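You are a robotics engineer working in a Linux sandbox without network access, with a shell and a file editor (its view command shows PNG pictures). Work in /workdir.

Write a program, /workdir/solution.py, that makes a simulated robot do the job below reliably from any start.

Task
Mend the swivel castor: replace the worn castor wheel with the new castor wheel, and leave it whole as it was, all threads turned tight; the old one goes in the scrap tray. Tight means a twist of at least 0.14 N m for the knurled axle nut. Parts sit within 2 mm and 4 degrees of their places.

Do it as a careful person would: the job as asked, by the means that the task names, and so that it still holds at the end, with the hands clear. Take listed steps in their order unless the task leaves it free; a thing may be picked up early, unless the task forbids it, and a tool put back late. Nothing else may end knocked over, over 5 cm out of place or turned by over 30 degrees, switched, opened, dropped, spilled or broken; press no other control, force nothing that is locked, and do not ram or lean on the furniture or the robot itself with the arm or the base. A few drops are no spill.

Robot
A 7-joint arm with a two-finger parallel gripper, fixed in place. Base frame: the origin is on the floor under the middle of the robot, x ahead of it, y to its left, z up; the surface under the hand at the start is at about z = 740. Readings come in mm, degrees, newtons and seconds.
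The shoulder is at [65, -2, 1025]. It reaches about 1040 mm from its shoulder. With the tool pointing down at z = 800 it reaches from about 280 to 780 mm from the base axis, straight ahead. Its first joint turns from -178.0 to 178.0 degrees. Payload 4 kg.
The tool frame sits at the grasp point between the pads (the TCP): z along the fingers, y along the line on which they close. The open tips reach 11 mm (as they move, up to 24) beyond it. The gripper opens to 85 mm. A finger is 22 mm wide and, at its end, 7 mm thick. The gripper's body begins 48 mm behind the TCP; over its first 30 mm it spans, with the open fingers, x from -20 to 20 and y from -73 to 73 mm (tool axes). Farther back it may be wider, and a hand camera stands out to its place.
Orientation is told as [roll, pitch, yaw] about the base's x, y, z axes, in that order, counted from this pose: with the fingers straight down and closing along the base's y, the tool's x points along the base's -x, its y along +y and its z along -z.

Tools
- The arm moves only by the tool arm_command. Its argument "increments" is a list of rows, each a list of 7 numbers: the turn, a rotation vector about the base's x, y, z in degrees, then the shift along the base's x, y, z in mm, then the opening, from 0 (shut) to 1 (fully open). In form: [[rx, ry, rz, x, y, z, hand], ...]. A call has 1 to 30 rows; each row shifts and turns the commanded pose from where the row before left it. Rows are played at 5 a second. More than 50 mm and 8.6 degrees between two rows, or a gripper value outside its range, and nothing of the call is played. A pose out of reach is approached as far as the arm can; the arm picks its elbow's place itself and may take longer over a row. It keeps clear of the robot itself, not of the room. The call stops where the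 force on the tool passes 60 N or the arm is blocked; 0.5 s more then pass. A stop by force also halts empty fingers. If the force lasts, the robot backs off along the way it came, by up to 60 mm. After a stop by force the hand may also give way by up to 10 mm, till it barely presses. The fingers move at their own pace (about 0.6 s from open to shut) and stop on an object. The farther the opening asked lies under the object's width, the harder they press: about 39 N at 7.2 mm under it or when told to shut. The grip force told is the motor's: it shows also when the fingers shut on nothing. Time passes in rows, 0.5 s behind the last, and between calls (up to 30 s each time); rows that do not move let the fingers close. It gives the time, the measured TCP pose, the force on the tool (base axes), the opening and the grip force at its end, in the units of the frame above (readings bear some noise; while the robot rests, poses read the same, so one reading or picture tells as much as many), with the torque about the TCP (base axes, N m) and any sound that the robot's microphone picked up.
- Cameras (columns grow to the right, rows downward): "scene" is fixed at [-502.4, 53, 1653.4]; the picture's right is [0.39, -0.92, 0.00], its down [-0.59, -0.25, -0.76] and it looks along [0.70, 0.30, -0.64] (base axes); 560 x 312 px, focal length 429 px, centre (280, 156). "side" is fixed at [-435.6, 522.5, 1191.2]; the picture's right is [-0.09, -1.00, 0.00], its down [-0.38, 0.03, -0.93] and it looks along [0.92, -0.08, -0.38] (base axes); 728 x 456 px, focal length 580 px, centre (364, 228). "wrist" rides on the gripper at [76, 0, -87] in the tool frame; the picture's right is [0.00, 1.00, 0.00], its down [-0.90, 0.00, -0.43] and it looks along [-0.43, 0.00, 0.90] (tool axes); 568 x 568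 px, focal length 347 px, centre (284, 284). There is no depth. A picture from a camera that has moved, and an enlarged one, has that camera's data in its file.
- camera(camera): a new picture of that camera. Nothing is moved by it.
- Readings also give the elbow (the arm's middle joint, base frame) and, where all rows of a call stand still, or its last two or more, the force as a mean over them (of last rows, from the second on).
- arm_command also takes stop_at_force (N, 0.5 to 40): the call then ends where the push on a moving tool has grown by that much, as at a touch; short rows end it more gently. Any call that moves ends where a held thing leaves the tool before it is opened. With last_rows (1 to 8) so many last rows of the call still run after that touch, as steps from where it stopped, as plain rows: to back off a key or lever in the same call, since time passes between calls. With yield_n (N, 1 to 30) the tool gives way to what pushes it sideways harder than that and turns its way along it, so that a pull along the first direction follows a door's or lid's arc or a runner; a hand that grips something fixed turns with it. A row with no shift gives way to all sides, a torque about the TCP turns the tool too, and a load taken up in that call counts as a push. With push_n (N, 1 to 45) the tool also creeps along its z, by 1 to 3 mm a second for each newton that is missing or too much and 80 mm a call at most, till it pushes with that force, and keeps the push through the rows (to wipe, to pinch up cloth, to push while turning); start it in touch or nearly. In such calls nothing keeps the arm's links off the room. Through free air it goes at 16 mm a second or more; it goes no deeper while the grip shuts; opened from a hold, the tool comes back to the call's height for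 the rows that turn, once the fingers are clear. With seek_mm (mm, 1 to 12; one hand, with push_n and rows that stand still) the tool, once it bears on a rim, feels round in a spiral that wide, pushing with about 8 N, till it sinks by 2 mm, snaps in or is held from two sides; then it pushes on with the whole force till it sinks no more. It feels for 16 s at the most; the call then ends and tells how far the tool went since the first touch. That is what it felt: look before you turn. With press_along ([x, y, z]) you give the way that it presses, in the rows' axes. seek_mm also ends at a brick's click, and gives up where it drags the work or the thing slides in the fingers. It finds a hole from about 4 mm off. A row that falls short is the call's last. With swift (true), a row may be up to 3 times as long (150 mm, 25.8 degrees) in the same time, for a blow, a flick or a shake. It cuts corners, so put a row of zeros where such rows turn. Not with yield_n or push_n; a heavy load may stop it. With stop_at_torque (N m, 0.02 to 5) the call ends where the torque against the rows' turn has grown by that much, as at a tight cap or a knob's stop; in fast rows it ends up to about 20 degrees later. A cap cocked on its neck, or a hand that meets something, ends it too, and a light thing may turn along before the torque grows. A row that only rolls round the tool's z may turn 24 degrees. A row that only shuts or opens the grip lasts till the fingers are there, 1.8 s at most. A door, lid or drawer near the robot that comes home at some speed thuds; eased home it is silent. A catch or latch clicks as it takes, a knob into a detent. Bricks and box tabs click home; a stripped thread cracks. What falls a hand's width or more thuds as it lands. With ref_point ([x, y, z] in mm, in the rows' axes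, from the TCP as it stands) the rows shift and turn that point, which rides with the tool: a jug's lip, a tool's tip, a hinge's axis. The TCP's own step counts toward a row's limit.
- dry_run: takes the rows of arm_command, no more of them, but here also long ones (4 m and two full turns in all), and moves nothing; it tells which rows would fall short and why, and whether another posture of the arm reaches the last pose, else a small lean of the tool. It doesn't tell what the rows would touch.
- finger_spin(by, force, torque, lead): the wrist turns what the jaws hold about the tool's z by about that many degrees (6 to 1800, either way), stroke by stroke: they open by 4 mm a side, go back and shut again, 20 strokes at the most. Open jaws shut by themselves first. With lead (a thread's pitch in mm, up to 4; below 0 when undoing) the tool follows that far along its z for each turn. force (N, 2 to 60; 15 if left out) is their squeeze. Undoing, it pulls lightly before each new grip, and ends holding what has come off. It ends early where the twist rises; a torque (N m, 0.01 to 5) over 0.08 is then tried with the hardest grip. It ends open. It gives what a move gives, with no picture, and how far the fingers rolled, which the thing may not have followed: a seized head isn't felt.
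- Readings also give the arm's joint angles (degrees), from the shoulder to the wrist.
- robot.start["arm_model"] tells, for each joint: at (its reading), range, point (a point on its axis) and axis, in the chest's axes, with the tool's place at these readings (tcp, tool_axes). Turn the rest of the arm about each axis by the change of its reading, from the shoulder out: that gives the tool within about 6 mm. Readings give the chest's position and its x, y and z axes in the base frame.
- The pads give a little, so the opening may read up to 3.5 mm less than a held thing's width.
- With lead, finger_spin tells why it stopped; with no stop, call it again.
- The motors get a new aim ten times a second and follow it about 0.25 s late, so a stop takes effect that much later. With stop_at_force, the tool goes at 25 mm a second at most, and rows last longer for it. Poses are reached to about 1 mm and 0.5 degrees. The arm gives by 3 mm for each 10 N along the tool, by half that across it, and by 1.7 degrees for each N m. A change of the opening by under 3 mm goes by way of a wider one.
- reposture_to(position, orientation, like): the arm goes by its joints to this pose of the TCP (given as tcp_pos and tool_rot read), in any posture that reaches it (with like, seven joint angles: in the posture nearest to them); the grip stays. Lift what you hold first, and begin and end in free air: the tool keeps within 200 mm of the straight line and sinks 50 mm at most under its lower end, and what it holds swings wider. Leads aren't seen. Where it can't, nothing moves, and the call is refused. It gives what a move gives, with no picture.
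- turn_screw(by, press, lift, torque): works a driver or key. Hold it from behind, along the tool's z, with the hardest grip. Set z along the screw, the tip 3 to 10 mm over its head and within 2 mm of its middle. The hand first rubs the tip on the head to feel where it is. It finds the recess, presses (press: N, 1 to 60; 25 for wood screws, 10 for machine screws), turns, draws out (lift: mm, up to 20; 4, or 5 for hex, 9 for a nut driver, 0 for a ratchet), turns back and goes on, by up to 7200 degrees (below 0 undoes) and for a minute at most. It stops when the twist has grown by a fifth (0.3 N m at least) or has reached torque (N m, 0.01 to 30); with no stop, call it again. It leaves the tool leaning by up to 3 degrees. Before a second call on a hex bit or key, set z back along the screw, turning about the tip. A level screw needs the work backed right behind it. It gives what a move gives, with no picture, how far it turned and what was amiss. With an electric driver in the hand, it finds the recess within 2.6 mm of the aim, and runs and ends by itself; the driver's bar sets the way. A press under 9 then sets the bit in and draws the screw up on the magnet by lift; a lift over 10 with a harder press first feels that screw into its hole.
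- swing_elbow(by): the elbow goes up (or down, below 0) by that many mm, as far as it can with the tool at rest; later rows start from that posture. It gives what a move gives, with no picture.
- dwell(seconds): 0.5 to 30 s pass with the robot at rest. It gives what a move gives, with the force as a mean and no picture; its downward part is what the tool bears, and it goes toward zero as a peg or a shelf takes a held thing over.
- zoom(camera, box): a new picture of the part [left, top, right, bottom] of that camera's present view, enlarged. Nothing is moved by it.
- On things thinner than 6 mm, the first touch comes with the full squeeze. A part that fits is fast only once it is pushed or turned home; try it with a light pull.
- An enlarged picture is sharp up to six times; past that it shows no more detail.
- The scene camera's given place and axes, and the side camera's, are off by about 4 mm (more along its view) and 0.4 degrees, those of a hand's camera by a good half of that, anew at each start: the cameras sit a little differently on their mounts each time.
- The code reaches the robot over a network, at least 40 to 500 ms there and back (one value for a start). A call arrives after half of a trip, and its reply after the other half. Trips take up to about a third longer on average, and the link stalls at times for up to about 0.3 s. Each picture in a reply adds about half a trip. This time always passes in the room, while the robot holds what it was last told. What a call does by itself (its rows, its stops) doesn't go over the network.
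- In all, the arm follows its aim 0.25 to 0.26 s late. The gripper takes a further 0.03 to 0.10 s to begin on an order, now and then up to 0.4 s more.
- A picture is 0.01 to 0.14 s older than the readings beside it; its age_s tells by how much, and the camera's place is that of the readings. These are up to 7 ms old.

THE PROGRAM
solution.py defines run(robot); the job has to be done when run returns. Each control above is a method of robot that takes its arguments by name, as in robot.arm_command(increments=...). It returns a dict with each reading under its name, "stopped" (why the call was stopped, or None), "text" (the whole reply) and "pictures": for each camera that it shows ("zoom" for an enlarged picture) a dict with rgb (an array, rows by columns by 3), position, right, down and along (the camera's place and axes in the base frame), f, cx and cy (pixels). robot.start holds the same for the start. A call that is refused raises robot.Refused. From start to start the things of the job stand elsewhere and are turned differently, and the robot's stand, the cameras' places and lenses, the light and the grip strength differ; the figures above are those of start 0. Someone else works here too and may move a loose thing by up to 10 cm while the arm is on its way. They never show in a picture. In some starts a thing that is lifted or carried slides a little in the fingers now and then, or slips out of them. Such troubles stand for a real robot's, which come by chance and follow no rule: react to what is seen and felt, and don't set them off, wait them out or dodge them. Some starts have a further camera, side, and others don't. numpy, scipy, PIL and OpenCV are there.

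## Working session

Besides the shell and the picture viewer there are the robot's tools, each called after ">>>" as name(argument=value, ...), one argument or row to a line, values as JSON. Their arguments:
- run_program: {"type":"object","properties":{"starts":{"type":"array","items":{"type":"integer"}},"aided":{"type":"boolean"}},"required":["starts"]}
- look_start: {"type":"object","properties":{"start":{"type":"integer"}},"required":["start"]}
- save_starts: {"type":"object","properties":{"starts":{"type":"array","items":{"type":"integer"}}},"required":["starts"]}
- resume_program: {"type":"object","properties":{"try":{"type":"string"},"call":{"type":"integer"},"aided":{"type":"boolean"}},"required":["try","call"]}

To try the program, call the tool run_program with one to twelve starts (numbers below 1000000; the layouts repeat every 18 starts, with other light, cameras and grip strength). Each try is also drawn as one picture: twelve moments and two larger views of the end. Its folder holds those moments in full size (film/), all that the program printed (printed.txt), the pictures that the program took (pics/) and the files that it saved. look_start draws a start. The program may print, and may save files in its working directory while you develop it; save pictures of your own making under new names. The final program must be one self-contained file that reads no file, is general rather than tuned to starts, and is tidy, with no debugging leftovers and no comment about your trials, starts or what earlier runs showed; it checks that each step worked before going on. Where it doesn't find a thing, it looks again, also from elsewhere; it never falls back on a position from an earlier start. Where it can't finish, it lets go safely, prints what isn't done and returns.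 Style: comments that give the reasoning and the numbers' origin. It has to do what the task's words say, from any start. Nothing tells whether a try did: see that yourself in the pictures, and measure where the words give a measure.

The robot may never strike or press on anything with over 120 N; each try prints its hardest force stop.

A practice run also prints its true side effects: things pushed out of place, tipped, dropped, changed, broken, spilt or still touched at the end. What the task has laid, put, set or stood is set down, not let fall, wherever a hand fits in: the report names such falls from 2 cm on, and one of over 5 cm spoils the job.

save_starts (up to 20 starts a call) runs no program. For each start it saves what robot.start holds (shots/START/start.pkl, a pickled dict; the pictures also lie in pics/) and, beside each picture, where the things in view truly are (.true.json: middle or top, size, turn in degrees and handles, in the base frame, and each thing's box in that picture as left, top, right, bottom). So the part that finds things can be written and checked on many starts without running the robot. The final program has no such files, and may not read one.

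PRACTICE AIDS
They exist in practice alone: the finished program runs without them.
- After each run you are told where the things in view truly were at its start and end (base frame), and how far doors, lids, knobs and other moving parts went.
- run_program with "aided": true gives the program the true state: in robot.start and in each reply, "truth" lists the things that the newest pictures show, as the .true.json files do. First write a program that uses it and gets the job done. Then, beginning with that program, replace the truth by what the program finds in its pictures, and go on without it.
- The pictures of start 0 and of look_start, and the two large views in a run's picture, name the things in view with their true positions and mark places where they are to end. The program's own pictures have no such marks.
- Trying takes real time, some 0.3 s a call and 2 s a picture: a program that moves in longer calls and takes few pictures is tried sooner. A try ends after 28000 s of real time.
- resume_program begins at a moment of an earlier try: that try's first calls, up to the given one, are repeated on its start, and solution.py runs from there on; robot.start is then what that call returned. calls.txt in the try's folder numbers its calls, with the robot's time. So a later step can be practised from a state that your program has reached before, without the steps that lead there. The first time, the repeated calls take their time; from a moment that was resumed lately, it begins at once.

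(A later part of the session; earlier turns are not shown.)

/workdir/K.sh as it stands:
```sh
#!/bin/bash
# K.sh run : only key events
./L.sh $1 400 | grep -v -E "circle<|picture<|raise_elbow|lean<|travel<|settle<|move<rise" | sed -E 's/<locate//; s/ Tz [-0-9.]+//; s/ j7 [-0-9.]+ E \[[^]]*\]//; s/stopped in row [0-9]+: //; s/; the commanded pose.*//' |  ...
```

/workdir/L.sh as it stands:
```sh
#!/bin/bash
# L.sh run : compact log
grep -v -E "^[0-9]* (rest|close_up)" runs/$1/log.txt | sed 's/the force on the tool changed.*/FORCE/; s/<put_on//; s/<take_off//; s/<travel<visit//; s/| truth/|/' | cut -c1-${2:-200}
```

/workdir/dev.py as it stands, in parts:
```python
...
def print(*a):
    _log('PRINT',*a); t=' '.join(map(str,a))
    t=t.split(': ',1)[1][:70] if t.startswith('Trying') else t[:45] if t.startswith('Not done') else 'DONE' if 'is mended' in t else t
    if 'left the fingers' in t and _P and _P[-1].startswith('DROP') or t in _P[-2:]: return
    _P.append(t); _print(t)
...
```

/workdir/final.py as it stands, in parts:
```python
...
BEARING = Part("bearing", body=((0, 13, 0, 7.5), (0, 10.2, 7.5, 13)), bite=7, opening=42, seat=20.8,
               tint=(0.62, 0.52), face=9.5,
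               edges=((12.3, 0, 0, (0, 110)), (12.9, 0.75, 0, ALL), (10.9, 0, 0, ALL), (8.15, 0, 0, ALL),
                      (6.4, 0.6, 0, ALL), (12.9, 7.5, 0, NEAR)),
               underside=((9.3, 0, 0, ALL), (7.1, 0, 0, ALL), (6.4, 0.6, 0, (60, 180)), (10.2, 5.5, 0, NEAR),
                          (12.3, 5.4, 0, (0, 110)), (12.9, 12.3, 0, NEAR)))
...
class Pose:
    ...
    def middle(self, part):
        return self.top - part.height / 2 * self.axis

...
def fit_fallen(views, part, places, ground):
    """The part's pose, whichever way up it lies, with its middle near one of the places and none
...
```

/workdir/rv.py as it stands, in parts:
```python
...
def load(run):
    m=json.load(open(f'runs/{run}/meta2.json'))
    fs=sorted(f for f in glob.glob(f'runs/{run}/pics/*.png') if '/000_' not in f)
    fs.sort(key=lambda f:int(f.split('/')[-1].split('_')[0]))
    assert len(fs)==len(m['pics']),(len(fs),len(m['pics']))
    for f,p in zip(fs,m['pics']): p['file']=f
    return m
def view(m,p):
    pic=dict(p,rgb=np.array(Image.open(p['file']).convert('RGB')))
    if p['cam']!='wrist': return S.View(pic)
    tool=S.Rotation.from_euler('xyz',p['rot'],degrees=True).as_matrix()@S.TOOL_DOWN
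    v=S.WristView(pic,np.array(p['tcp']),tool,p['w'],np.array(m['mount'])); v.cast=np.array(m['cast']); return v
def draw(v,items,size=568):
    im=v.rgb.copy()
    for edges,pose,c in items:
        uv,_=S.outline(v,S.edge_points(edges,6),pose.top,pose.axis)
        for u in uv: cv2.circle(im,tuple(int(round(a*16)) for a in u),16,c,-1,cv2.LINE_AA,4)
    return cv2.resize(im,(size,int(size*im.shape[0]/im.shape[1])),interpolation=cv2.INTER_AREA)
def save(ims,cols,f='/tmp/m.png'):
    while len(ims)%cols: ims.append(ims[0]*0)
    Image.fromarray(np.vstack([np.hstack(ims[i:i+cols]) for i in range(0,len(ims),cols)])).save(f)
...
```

```bash
cd /workdir && sed -n '/^118 /,/^132 /p' runs/029_start109/log.txt | cut -c1-420 | sed -E 's/<retrieve<locate<take_off//'; for r in 104 107; do echo == $r; ./K.sh 029_start$r | sed -n '/DROP fit the bearing/,$p' | grep -E "PRINT|fallen|grip |sight" | head -34; done
```

```text
118 move 171.2 [511.8, -176.2, 801.5] [-0.4, -45.4, -170.6] F [0.0, -0.1, -0.1] Tz 0.02 w 34.1 23.7 j7 22.5 E [453 -78] 
119 move<rise<travel 172.8 [511.0, -176.5, 887.1] [-0.4, -45.3, -170.6] F [1.1, 0.9, -0.3] Tz 0.02 w 34.1 23.1 j7 25.0 E [437 -76] 
120 move<lean<rise<travel 173.7 [511.3, -176.6, 887.5] [-0.3, -34.2, -170.5] F [1.2, -0.5, -0.3] Tz 0.02 w 34.1 23.8 j7 23.4 E [399 -78] 
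121 move<lean<rise<travel 174.7 [511.1, -175.7, 887.6] [-0.1, -22.6, -170.6] F [-0.6, 0.1, 0.7] Tz 0.01 w 34.1 23.6 j7 23.4 E [357 -82] 
122 move<lean<rise<travel 175.8 [511.0, -176.4, 888.1] [0.0, -11.3, -170.6] F [0.2, 0.1, 0.0] Tz 0.01 w 34.1 23.8 j7 25.3 E [313 -88] 
123 move<lean<rise<travel 176.7 [511.8, -176.2, 887.9] [0.1, 0.0, -170.6] F [0.7, 0.7, -0.3] Tz 0.02 w 34.1 23.9 j7 29.4 E [268 -95] 
124 move<travel 179.3 [590.1, -140.2, 887.5] [-0.1, 0.1, -95.6] F [0.0, -0.1, -0.2] Tz 0.0 w 34.1 24.0 j7 87.6 E [ 308 -134] 
125 move<lean<travel 180.2 [590.9, -139.1, 887.3] [-0.1, 13.6, -95.5] F [-0.4, -0.4, -0.2] Tz -0.02 w 34.1 23.9 j7 97.5 E [ 300 -185] 
126 raise_elbow<move<lean<travel 181.3 [590.7, -139.3, 886.9] [-0.1, 13.5, -95.5] F [0.8, -0.1, 0.3] Tz -0.01 w 34.1 23.6 j7 101.3 E [ 304 -163] ['out of reach, approached as far as the arm can: row 1']
127 move<lean<travel 182.2 [590.8, -139.4, 887.2] [0.1, 27.6, -95.7] F [-0.4, -0.2, -0.2] Tz 0.0 w 34.1 24.1 j7 109.2 E [ 297 -220] 
128 raise_elbow<move<lean<travel 183.3 [591.0, -139.3, 886.6] [0.0, 27.4, -95.6] F [-0.3, -0.4, -0.4] Tz -0.03 w 34.1 23.3 j7 113.0 E [ 307 -200] ['out of reach, approached as far as the arm can: row 1']
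129 move<lean<travel 184.3 [591.5, -139.6, 887.1] [0.3, 41.3, -95.4] F [0.7, 0.5, 0.3] Tz -0.01 w 34.1 23.8 j7 118.6 E [ 303 -253] 
130 raise_elbow<move<lean<travel 185.3 [591.3, -139.6, 886.7] [0.2, 41.1, -95.4] F [-0.4, 0.7, -0.8] Tz 0.0 w 34.1 23.6 j7 122.2 E [ 318 -234] ['out of reach, approached as far as the arm can: row 1']
131 move<lean<travel 186.5 [595.6, -118.0, 899.7] [1.7, 53.1, -91.7] F [-1.0, 2.4, -3.2] Tz -0.09 w 34.1 23.4 j7 124.8 E [ 318 -258] ['the forearm leant on something, up to 87 N', 'hardest press of base, trunk or arm so far: 59 N', 'stops so far: 1', 'stopped in row 2: the arm was blocked; the commanded pose is now the measured one']
PRINT Trying to take off the hub cap: the arm stopped short: stopped in row 2: the arm was blocked; the commanded pose is now the measured one.
132 move<carry<set_down<back_off 188.6 [592.7, -126.8, 803.9] [0.8, -0.3, -94.1] F [-0.2, 0.5, -0.3] Tz 0.01 w 34.1 23.4 j7 100.1 E [356 -72] ['the forearm leant on something, up to 17 N', 'hardest press of base, trunk or arm so far: 59 N', 'stops so far: 1']
== 104
PRINT DROP fit the bearing r 135 z [740.0, 753.0] tilt 180
PRINT Trying to fit the bearing: the bearing has left the fingers.
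      fallen bearing sup 0.42 [ 528.54 -135.61  754.83] tilt 90 | [497.0, -72.0, 747.0] 180 7s
      fallen bearing sup 0.83 [497.68 -71.86 746.23] tilt 177 | [497.0, -72.0, 747.0] 180 5s
      grip False [502.05 -75.02 771.69] z [-0.37  0.27 -0.89] x [ 0.73 -0.51 -0.46] lean 27 w 20 cost 128.3 crowd 1.8
      grip False [600.49  40.08 771.06] z [-0.24  0.52 -0.82] x [-0.34  0.74  0.57] lean 35 w 20 cost 125.1 crowd 0.0
PRINT Trying to fit the bearing: the jaws shut to 0 mm, which is not the bearing.
      fallen bearing sup 0.44 [ 529.81 -135.91  758.71] tilt 86 | [495.0, -66.0, 747.0] 180 3s
      fallen bearing sup 0.82 [495.05 -65.76 746.26] tilt 179 | [495.0, -66.0, 747.0] 180 4s
      grip False [501.17 -66.01 771.56] z [-0.48  0.02 -0.88] x [ 0.87 -0.03 -0.48] lean 29 w 20 cost 128.6 crowd 1.8
      grip False [581.99  77.14 769.16] z [ 0.3  -0.57 -0.77] x [ 0.36 -0.67  0.64] lean 40 w 20 cost 119.2 crowd 0.0
      fallen bearing sup 0.58 [ 677.88 -172.66  754.5 ] tilt 92 | [602.0, 42.0, 747.0] 180 4s
      grip False [ 676.67 -169.69  768.5 ] z [-0.02  0.04 -1.  ] x [-0.38  0.93  0.04] lean 2 w 20 cost 37.5 crowd 0.0
      grip False [600.91  64.96 764.04] z [-0.46 -0.35 -0.82] x [ 0.65  0.5  -0.57] lean 35 w 20 cost 72.0 crowd 0.0
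PRINT Trying to fit the bearing: the hand met something.
      fallen bearing sup 0.41 [ 529.83 -129.44  755.34] tilt 88 | [602.0, 42.0, 747.0] 180 4s
      fallen bearing sup 0.82 [601.76  41.76 746.24] tilt 178 | [602.0, 42.0, 747.0] 180 4s
      grip False [606.23  46.64 771.41] z [-0.31 -0.39 -0.87] x [ 0.49  0.71 -0.5 ] lean 30 w 20 cost 129.7 crowd 1.8
      grip False [600.51  40.09 771.06] z [-0.24  0.52 -0.82] x [-0.34  0.74  0.57] lean 35 w 20 cost 123.3 crowd 0.0
PRINT Trying to fit the bearing: the jaws shut to 0 mm, which is not the bearing.
      fallen bearing sup 0.42 [ 528.59 -136.61  753.63] tilt 89 | [594.0, 32.0, 747.0] 180 4s
      fallen bearing sup 0.82 [594.17  31.87 746.71] tilt 179 | [594.0, 32.0, 747.0] 180 3s
      grip False [596.14  35.77 765.66] z [-0.18 -0.37 -0.91] x [ 0.41  0.82 -0.41] lean 24 w 26 cost 129.9 crowd 0.7
      grip False [593.    44.24 767.84] z [-0.04  0.57 -0.82] x [-0.05  0.82  0.57] lean 35 w 26 cost 127.8 crowd 0.1
      fallen bearing sup 0.42 [ 529.19 -129.82  756.29] tilt 89 | [591.0, 70.0, 747.0] 180 6s
      fallen bearing sup 0.80 [591.    69.75 746.07] tilt 179 | [591.0, 70.0, 747.0] 180 4s
      grip False [596.73  73.46 771.18] z [-0.43 -0.28 -0.86] x [ 0.72  0.47 -0.51] lean 31 w 20 cost 128.9 crowd 1.8
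      grip False [598.27  39.22 771.06] z [-0.18  0.55 -0.82] x [-0.25  0.78  0.57] lean 35 w 20 cost 123.5 crowd 0.0
PRINT Trying to fit the bearing: the jaws shut to 0 mm, which is not the bearing.
      fallen bearing sup 0.46 [ 529.96 -136.48  761.11] tilt 87 | [507.0, 109.0, 747.0] 180 3s
      fallen bearing sup 0.45 [852.1   33.23 792.86] tilt 94 | [507.0, 109.0, 747.0] 180 3s
      fallen bearing sup 0.44 [ 530.16 -136.38  760.69] tilt 87 | [507.0, 109.0, 747.0] 180 3s
      fallen bearing sup 0.84 [507.21 108.79 746.44] tilt 178 | [507.0, 109.0, 747.0] 180 3s
      grip False [512.52 106.17 771.79] z [-0.43  0.21 -0.88] x [ 0.79 -0.38 -0.48] lean 28 w 20 cost 128.5 crowd 1.8
== 107
PRINT DROP fit the bearing r 28 z [783.0, 814.0] tilt 90
PRINT Trying to fit the bearing: the bearing has left the fingers.
      fallen bearing sup 0.45 [ 831.35 -208.03  749.55] tilt 79 | [629.0, -22.0, 799.0] 90 4s
      fallen bearing sup 0.45 [672.88  56.68 760.81] tilt 84 | [629.0, -22.0, 799.0] 90 3s
      fallen bearing sup 0.38 [ 453.18 -210.22  803.49] tilt 82 | [629.0, -22.0, 799.0] 90 4s
      fallen bearing sup 0.45 [ 835.14 -208.46  751.2 ] tilt 78 | [629.0, -22.0, 799.0] 90 4s
      fallen bearing sup 0.50 [632.39 -51.87 789.41] tilt 166 | [629.0, -22.0, 799.0] 90 7s
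      fallen bearing sup 0.45 [821.6   60.53 810.05] tilt 127 | [629.0, -22.0, 799.0] 90 4s
      fallen bearing sup 0.61 [412.01 291.96 751.63] tilt 56 | [629.0, -22.0, 799.0] 90 3s
      grip False [416.38 288.44 768.87] z [-0.22  0.05 -0.97] x [ 0.13 -0.99 -0.08] lean 13 w 26 cost 812.0 crowd 255.0
      grip False [591.42  57.07 763.8 ] z [-0.53 -0.23 -0.82] x [ 0.75  0.32 -0.57] lean 35 w 26 cost 35.6 crowd 0.0
PRINT Trying to fit the bearing: the jaws shut to 0 mm, which is not the bearing.
      fallen bearing sup 0.37 [659.4   47.49 752.23] tilt 83 | [629.0, -22.0, 799.0] 90 5s
      fallen bearing sup 0.44 [ 827.73 -204.01  776.28] tilt 84 | [629.0, -22.0, 799.0] 90 4s
      fallen bearing sup 0.45 [672.15  53.55 759.49] tilt 85 | [629.0, -22.0, 799.0] 90 3s
      fallen bearing sup 0.34 [ 445.77 -229.18  773.78] tilt 73 | [629.0, -22.0, 799.0] 90 3s
      fallen bearing sup 0.44 [ 819.66 -203.57  759.09] tilt 83 | [629.0, -22.0, 799.0] 90 4s
      fallen bearing sup 0.52 [633.92 -49.75 799.96] tilt 153 | [629.0, -22.0, 799.0] 90 4s
      fallen bearing sup 0.53 [ 428.16 -112.33  751.13] tilt 101 | [629.0, -22.0, 799.0] 90 3s
      fallen bearing sup 0.64 [429.82 214.21 763.62] tilt 53 | [629.0, -22.0, 799.0] 90 3s
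      grip False [433.45 214.14 780.65] z [-0.19 -0.15 -0.97] x [ 0.17 -0.98  0.12] lean 14 w 20 cost 804.9 crowd 253.0
      grip False [586.07  44.67 764.92] z [-0.27  0.33 -0.91] x [ 0.57 -0.7  -0.42] lean 25 w 20 cost 28.4 crowd 0.0
PRINT Trying to fit the bearing: the jaws shut to 0 mm, which is not the bearing.
      fallen bearing sup 0.45 [630.72  -8.23 822.63] tilt 86 | [629.0, -22.0, 799.0] 90 4s
      fallen bearing sup 0.45 [ 839.93 -210.2   751.49] tilt 76 | [629.0, -22.0, 799.0] 90 3s
      fallen bearing sup 0.35 [ 453.65 -214.33  808.02] tilt 76 | [629.0, -22.0, 799.0] 90 4s
      fallen bearing sup 0.44 [674.32  59.62 761.95] tilt 84 | [629.0, -22.0, 799.0] 90 4s
      fallen bearing sup 0.45 [ 812.26 -191.73  752.7 ] tilt 111 | [629.0, -22.0, 799.0] 90 3s
      fallen bearing sup 0.53 [633.78 -49.04 788.28] tilt 153 | [629.0, -22.0, 799.0] 90 3s
      fallen bearing sup 0.46 [674.36  60.11 763.96] tilt 87 | [629.0, -22.0, 799.0] 90 5s
      fallen bearing sup 0.46 [ 424.69 -113.23  750.62] tilt 110 | [629.0, -22.0, 799.0] 90 5s
      fallen bearing sup 0.65 [437.12 206.95 764.58] tilt 115 | [629.0, -22.0, 799.0] 90 4s
      grip False [453.3  212.33 779.15] z [-0.64 -0.25 -0.73] x [ 0.76 -0.07 -0.64] lean 43 w 26 cost 333.1 crowd 90.0
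      grip False [574.44  61.22 771.22] z [ 0.3  -0.49 -0.82] x [ 0.43 -0.7   0.57] lean 35 w 26 cost 48.2 crowd 0.0
```

```bash
cd /workdir && ./K.sh 029_start105 | sed -n '/DROP fit the hub/,$p' | grep -E "PRINT|fallen|grip |sight" | head -14; echo; ./K.sh 029_start102 | sed -n '/DROP fit the thread/,$p' | grep -E "PRINT|fallen|grip |sight|leant" | head -70
```

```text
PRINT DROP fit the hub cap r 84 z [740.0, 758.0] tilt 0
PRINT Trying to fit the hub cap: the hub cap has left the fingers.
      fallen hub cap sup 0.87 [565.19  -3.35 748.61] tilt 2 | [565.0, -3.0, 749.0] 0 2s
      grip True [564.96  -3.27 765.4 ] z [ 0.  0. -1.] x [0.81 0.58 0.  ] lean 0 w 34 cost 1.2 crowd 0.0
      sight hub cap (10, 3) no sup 0.55 [563.43  -7.25 755.88] tilt 0.0 | [565.0, -3.0, 749.0] [740.0, 758.0] 0
      sight hub cap (10,) no sup 0.54 [564.26  -6.48 757.51] tilt 0.0 | [565.0, -3.0, 749.0] [740.0, 758.0] 0
      fallen hub cap sup 0.87 [565.35  -3.4  748.56] tilt 1 | [565.0, -3.0, 749.0] 0 3s
      grip True [565.42  -3.36 765.4 ] z [ 0.  0. -1.] x [0.81 0.58 0.  ] lean 0 w 34 cost 1.2 crowd 0.0
      sight hub cap (10, 3) no sup 0.46 [561.75  -8.75 752.4 ] tilt 0.0 | [565.0, -3.0, 749.0] [740.0, 758.0] 0
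      sight hub cap (10,) no sup 0.51 [562.42  -5.35 757.51] tilt 0.0 | [565.0, -3.0, 749.0] [740.0, 758.0] 0
      fallen hub cap sup 0.86 [565.38  -3.41 748.58] tilt 3 | [565.0, -3.0, 749.0] 0 2s
      grip True [565.38  -3.79 765.4 ] z [ 0.  0. -1.] x [0.81 0.58 0.  ] lean 0 w 34 cost 1.2 crowd 0.0
      sight hub cap (10, 3) no sup 0.54 [563.29  -7.44 755.5 ] tilt 0.0 | [565.0, -3.0, 749.0] [740.0, 758.0] 0
      sight hub cap (10,) OK sup 0.64 [562.25  -5.44 757.51] tilt 0.0 | [565.0, -3.0, 749.0] [740.0, 758.0] 0

PRINT DROP fit the thread guard r 174 z [740.0, 750.0] tilt 180
PRINT Trying to fit the thread guard: the thread guard has left the fingers.
      fallen thread guard sup 0.89 [526.84  30.56 743.87] tilt 179 | [526.0, 30.0, 745.0] 180 3s
      grip False [530.28  32.95 759.47] z [-0.56 -0.41 -0.72] x [ 0.58  0.43 -0.69] lean 44 w 72 cost 102.5 crowd 0.0
      grip False [599.18  11.49 780.46] z [-0.42  0.57 -0.71] x [-0.42  0.57  0.71] lean 45 w 72 cost 101.6 crowd 0.3
      fallen thread guard sup 0.90 [563.14  63.46 743.76] tilt 180 | [563.0, 63.0, 745.0] 180 4s
      grip False [565.02  58.35 758.84] z [-0.26  0.72 -0.64] x [-0.21  0.61  0.77] lean 50 w 72 cost 98.2 crowd 0.0
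      grip False [599.55  35.04 782.35] z [-0.37 -0.43 -0.82] x [ 0.54  0.62 -0.57] lean 35 w 72 cost 103.2 crowd 0.0
      fallen thread guard sup 0.90 [561.36  -7.35 744.  ] tilt 179 | [561.0, -7.0, 745.0] 180 3s
      grip False [561.73  -4.76 760.08] z [-0.09 -0.58 -0.81] x [ 0.14  0.8  -0.59] lean 36 w 72 cost 111.8 crowd 0.0
      grip False [599.    11.43 780.09] z [-0.41  0.58 -0.71] x [-0.41  0.58  0.71] lean 45 w 72 cost 111.9 crowd 0.7
      fallen thread guard sup 0.90 [568.54  54.97 743.84] tilt 180 | [569.0, 55.0, 745.0] 180 4s
      grip False [571.38  52.99 759.7 ] z [-0.53  0.36 -0.76] x [ 0.64 -0.42 -0.64] lean 40 w 72 cost 110.7 crowd 1.2
      grip False [586.85  39.57 779.44] z [ 0.15 -0.75 -0.64] x [ 0.13 -0.63  0.77] lean 50 w 72 cost 100.9 crowd 0.0
PRINT Trying to fit the thread guard: the hand met something.
      fallen thread guard sup 0.91 [568.69  55.08 743.72] tilt 179 | [569.0, 55.0, 745.0] 180 3s
      grip False [571.73  56.86 759.56] z [-0.53 -0.36 -0.76] x [ 0.61  0.46 -0.65] lean 40 w 72 cost 107.7 crowd 0.0
      grip False [599.19  11.52 780.41] z [-0.42  0.57 -0.71] x [-0.42  0.57  0.71] lean 45 w 72 cost 106.4 crowd 0.2
PRINT Trying to fit the thread guard: the arm stopped short: out of reach.
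      fallen thread guard sup 0.90 [568.71  55.12 744.04] tilt 180 | [569.0, 55.0, 745.0] 180 3s
      grip False [571.12  55.34 760.16] z [-0.57 -0.05 -0.82] x [ 0.81  0.07 -0.58] lean 35 w 72 cost 111.5 crowd 0.0
      grip False [598.94  11.4  780.09] z [-0.41  0.58 -0.71] x [-0.41  0.58  0.71] lean 45 w 72 cost 113.4 crowd 0.7
PRINT Trying to fit the thread guard: the arm stopped short: out of reach.
      fallen thread guard sup 0.90 [568.64  55.17 743.84] tilt 179 | [569.0, 55.0, 745.0] 180 3s
      grip False [571.4   51.61 759.34] z [-0.45  0.55 -0.7 ] x [ 0.46 -0.53 -0.71] lean 45 w 72 cost 106.3 crowd 1.1
      grip False [587.18  39.62 779.39] z [ 0.14 -0.75 -0.64] x [ 0.12 -0.63  0.77] lean 50 w 72 cost 95.6 crowd 0.0
PRINT Trying to fit the thread guard: the hand met something.
      fallen thread guard sup 0.91 [568.68  55.23 743.78] tilt 179 | [569.0, 55.0, 745.0] 180 3s
      grip False [570.42  56.54 759.92] z [-0.43 -0.36 -0.83] x [ 0.63  0.54 -0.56] lean 34 w 72 cost 111.6 crowd 0.0
      grip False [587.14  39.61 779.39] z [ 0.14 -0.75 -0.64] x [ 0.12 -0.63  0.77] lean 50 w 72 cost 107.4 crowd 0.0
      fallen thread guard sup 0.88 [598.86 -18.43 743.72] tilt 180 | [599.0, -18.0, 745.0] 180 3s
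      grip False [597.8  -15.05 759.57] z [ 0.19 -0.62 -0.76] x [-0.23  0.73 -0.65] lean 40 w 72 cost 122.1 crowd 5.0
      grip False [598.07  11.33 781.08] z [-0.34  0.54 -0.77] x [-0.41  0.65  0.64] lean 40 w 72 cost 108.3 crowd 0.0
      fallen thread guard sup 0.91 [569.13  60.68 743.88] tilt 179 | [569.0, 61.0, 745.0] 180 3s
      grip False [569.69  58.12 759.96] z [-0.12  0.57 -0.81] x [-0.17  0.79  0.59] lean 36 w 72 cost 111.7 crowd 0.0
      grip False [586.58  39.77 778.39] z [ 0.18 -0.8  -0.57] x [-0.12  0.56 -0.82] lean 55 w 72 cost 116.0 crowd 5.0
      fallen thread guard sup 0.88 [598.56 -22.91 743.44] tilt 179 | [599.0, -23.0, 745.0] 180 3s
      grip False [598.54 -22.81 759.79] z [ 0.17 -0.38 -0.91] x [-0.37  0.83 -0.41] lean 25 w 72 cost 122.0 crowd 0.5
      grip False [595.78  11.22 778.07] z [-0.23  0.52 -0.82] x [-0.34  0.75  0.57] lean 35 w 72 cost 127.0 crowd 0.0
      fallen thread guard sup 0.90 [581.41  42.54 744.19] tilt 180 | [581.0, 43.0, 745.0] 180 3s
      grip False [580.38  47.88 759.28] z [ 0.15 -0.75 -0.64] x [ 0.13 -0.63  0.77] lean 50 w 72 cost 98.0 crowd 0.0
      grip False [596.46  10.96 782.35] z [-0.25  0.51 -0.82] x [ 0.36 -0.73 -0.57] lean 35 w 72 cost 102.3 crowd 0.0
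PRINT Trying to fit the thread guard: the thread guard doesn't stand where it can be gripped.
      fallen thread guard sup 0.91 [570.86  63.88 743.52] tilt 180 | [571.0, 64.0, 745.0] 180 3s
      grip False [570.2   60.52 759.39] z [ 0.12  0.63 -0.77] x [0.13 0.75 0.64] lean 40 w 72 cost 107.1 crowd 0.0
      grip False [598.86  34.55 781.46] z [-0.32 -0.38 -0.87] x [ 0.56  0.66 -0.5 ] lean 30 w 72 cost 116.6 crowd 0.0
      fallen thread guard sup 0.89 [572.77   8.9  743.45] tilt 179 | [573.0, 9.0, 745.0] 180 3s
      grip False [573.02  11.01 759.61] z [-0.04 -0.56 -0.83] x [ 0.04  0.83 -0.56] lean 34 w 72 cost 111.6 crowd 0.0
      grip False [586.67  39.52 779.39] z [ 0.16 -0.75 -0.64] x [ 0.14 -0.63  0.77] lean 50 w 72 cost 108.3 crowd 0.0
      fallen thread guard sup 0.89 [599.65 -17.68 744.17] tilt 180 | [600.0, -18.0, 745.0] 180 3s
      grip False [598.92 -17.44 760.5 ] z [-0.31  0.15 -0.94] x [ 0.86 -0.38 -0.35] lean 20 w 72 cost 125.2 crowd 0.0
      grip False [598.55  12.22 777.13] z [-0.38  0.52 -0.77] x [-0.45  0.62  0.64] lean 40 w 72 cost 131.0 crowd 0.0
      fallen thread guard sup 0.90 [590.62  25.9  743.24] tilt 179 | [591.0, 26.0, 745.0] 180 3s
      grip False [589.51  30.24 758.75] z [ 0.19 -0.68 -0.71] x [ 0.21 -0.67  0.71] lean 45 w 72 cost 102.8 crowd 0.0
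      grip False [602.81  17.15 782.02] z [-0.51  0.27 -0.82] x [ 0.72 -0.39 -0.57] lean 35 w 72 cost 107.9 crowd 0.0
PRINT Trying to fit the thread guard: the arm stopped short: out of reach.
      fallen thread guard sup 0.90 [555.88  45.26 743.78] tilt 179 | [556.0, 45.0, 745.0] 180 3s
      grip False [557.64  42.17 759.61] z [-0.28  0.58 -0.76] x [-0.3   0.7   0.65] lean 40 w 72 cost 107.7 crowd 0.0
      grip False [599.04  12.75 781.43] z [-0.36  0.45 -0.82] x [ 0.51 -0.64 -0.57] lean 35 w 72 cost 115.3 crowd 0.0
      fallen thread guard sup 0.89 [566.89  53.56 744.25] tilt 180 | [567.0, 54.0, 745.0] 180 3s
      grip False [569.12  52.96 760.38] z [-0.55  0.15 -0.82] x [ 0.79 -0.22 -0.57] lean 35 w 72 cost 111.5 crowd 0.0
      grip False [586.25  38.49 780.48] z [ 0.16 -0.62 -0.77] x [ 0.19 -0.74  0.64] lean 40 w 72 cost 114.2 crowd 0.0
      fallen thread guard sup 0.89 [601.54 -13.68 744.22] tilt 179 | [601.0, -14.0, 745.0] 180 3s
      grip False [599.53 -11.77 759.15] z [ 0.18 -0.17 -0.97] x [ 0.69 -0.68  0.25] lean 14 w 72 cost 127.0 crowd 0.0
      grip False [598.35  19.36 777.48] z [-0.5   0.28 -0.82] x [ 0.71 -0.4  -0.57] lean 35 w 72 cost 137.3 crowd 0.0
PRINT Trying to fit the thread guard: the arm stopped short: out of reach.
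PRINT Not done: fit the thread guard; fit the axle nut; fit the hub cap.
```

```bash
cd /workdir && grep -h -E "out of reach.*\(|leant" runs/029_start10*/log.txt | sed -E 's/<retrieve<locate<[a-z_]*//; s/ F \[.*j7/ j7/; s/out of reach, approached as far as the arm can//' | cut -c1-260; grep -B1 "hand met" runs/029_start10[23]/log.txt | grep -v PRINT | sed -E 's/<locate<[a-z_]*//' | cut -c1-200
cat > x1.py <<'E'
from rv import *
import time
m=load('029_start107')
idx=[k for k,p in enumerate(m['pics']) if 'fallen' in p and p['fallen']['part']=='bearing' and np.linalg.norm(np.mean(p['fallen']['places'],0)[:2]-m['top'][:2])<5]
print(idx); i=idx[1]
vs=[view(m,p) for p in m['pics'][i-2:i+1]]
pl=np.array(m['pics'][i]['fallen']['places'])
res=[]
for dx in (-32,0,32):
  for dy in (-32,0,32):
    p=S.fit_fallen(vs,S.BEARING,pl+[dx,dy,0],740); res.append(p); print(dx,dy,p.middle(S.BEARING),round(p.tilt),round(p.support,2))
p=max(res,key=lambda p:p.support)
save([draw(v,[(S.BEARING.edges,p,(0,255,0))],420) for v in vs],3)
E
python x1.py
```

```text
759 move<lean<travel 1438.3 [584.5, 65.8, 907.0] [-1.3, -36.8, -143.5] j7 29.6 E [431 110] [': row 2 (row 2: joint 6 at its end (1 is at the shoulder); short by 1.0 mm and 3.0 degrees)']
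792 move<approach 1491.5 [583.2, 57.3, 903.0] [0.0, -33.7, -174.4] j7 -3.5 E [447  19] [': row 2 (row 2: joint 6 at its end (1 is at the shoulder); short by 6.0 mm and 2.0 degrees)']
1284 move<rise<circle<search<locate<put_on 2354.4 [614.2, 10.3, 883.9] [-0.3, -34.5, 151.7] j7 -29.6 E [454 -68] [': row 5 (row 5: joint 6 at its end (1 is at the shoulder); short by 10.0 mm and 0.0 degrees)']
1427 move<rise<circle<search<locate<put_on 2613.8 [610.3, 11.9, 902.6] [-0.4, -34.6, 150.5] j7 -30.1 E [447 -64] [': row 6 (row 6: joint 6 at its end (1 is at the shoulder); short by 9.0 mm and 1.0 degrees)']
131 move<lean<travel 186.5 [595.6, -118.0, 899.7] [1.7, 53.1, -91.7] j7 124.8 E [ 318 -258] ['the forearm leant on something, up to 87 N', 'hardest press of base, trunk or arm so far: 59 N', 'stops so far: 1', 'stopped in row 2: the arm was blocked; the comman
132 move<carry<set_down<back_off 188.6 [592.7, -126.8, 803.9] [0.8, -0.3, -94.1] j7 100.1 E [356 -72] ['the forearm leant on something, up to 17 N', 'hardest press of base, trunk or arm so far: 59 N', 'stops so far: 1']
runs/029_start102/log.txt-168 move<approach<retrieve 275.7 [897.0, 9.2, 817.3] [20.0, -43.3, -6.9] F [-0.2, 0.3, -0.5] Tz -0.03 w 50.6 0.1 j7 -133.7 E [428 -89] ["stopped in row 5: the force on the to
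--
runs/029_start102/log.txt-726 move<approach<retrieve 1383.3 [584.8, 44.5, 788.1] [-0.7, -39.8, 147.0] F [-0.2, -0.9, 1.5] Tz 0.03 w 85.2 0.0 j7 -22.0 E [462 -24] ["stopped in row 26: the force on the 
--
runs/029_start102/log.txt-826 move<approach<retrieve 1548.0 [582.3, 37.5, 806.9] [-1.1, -44.7, 130.7] F [-0.4, 0.0, -0.3] Tz 0.0 w 85.2 0.1 j7 -41.4 E [ 436 -127] ["stopped in row 22: the force on the
--
runs/029_start103/log.txt-446 move<approach<pick<put_on 997.5 [571.1, -0.5, 768.7] [0.1, 0.1, 35.7] F [-0.3, 0.5, 0.8] Tz -0.02 w 50.5 0.0 j7 -131.2 E [366  41] ["stopped in row 5: the force on the to
--
runs/029_start103/log.txt-455 move<approach<pick<put_on 1009.7 [571.2, -0.3, 771.6] [-0.2, -0.2, 65.6] F [-1.9, 0.4, 0.2] Tz 0.0 w 50.0 0.1 j7 -106.4 E [365  22] ["stopped in row 5: the force on the t
[84, 111, 138, 171, 213]
-32 -32 [602.88 -93.27 756.28] 107 0.49
-32 0 [605.87 -50.75 751.18] 94 0.38
-32 32 [610.38  -9.84 752.91] 75 0.43
0 -32 [629.43 -97.48 831.  ] 82 0.42
0 0 [633.39 -49.55 788.39] 158 0.53
0 32 [628.92 -21.49 797.9 ] 91 0.8
32 -32 [661.12 -94.19 826.7 ] 92 0.69
32 0 [670.72 -65.78 780.2 ] 80 0.5
32 32 [668.32 -30.4  785.27] 82 0.4
```

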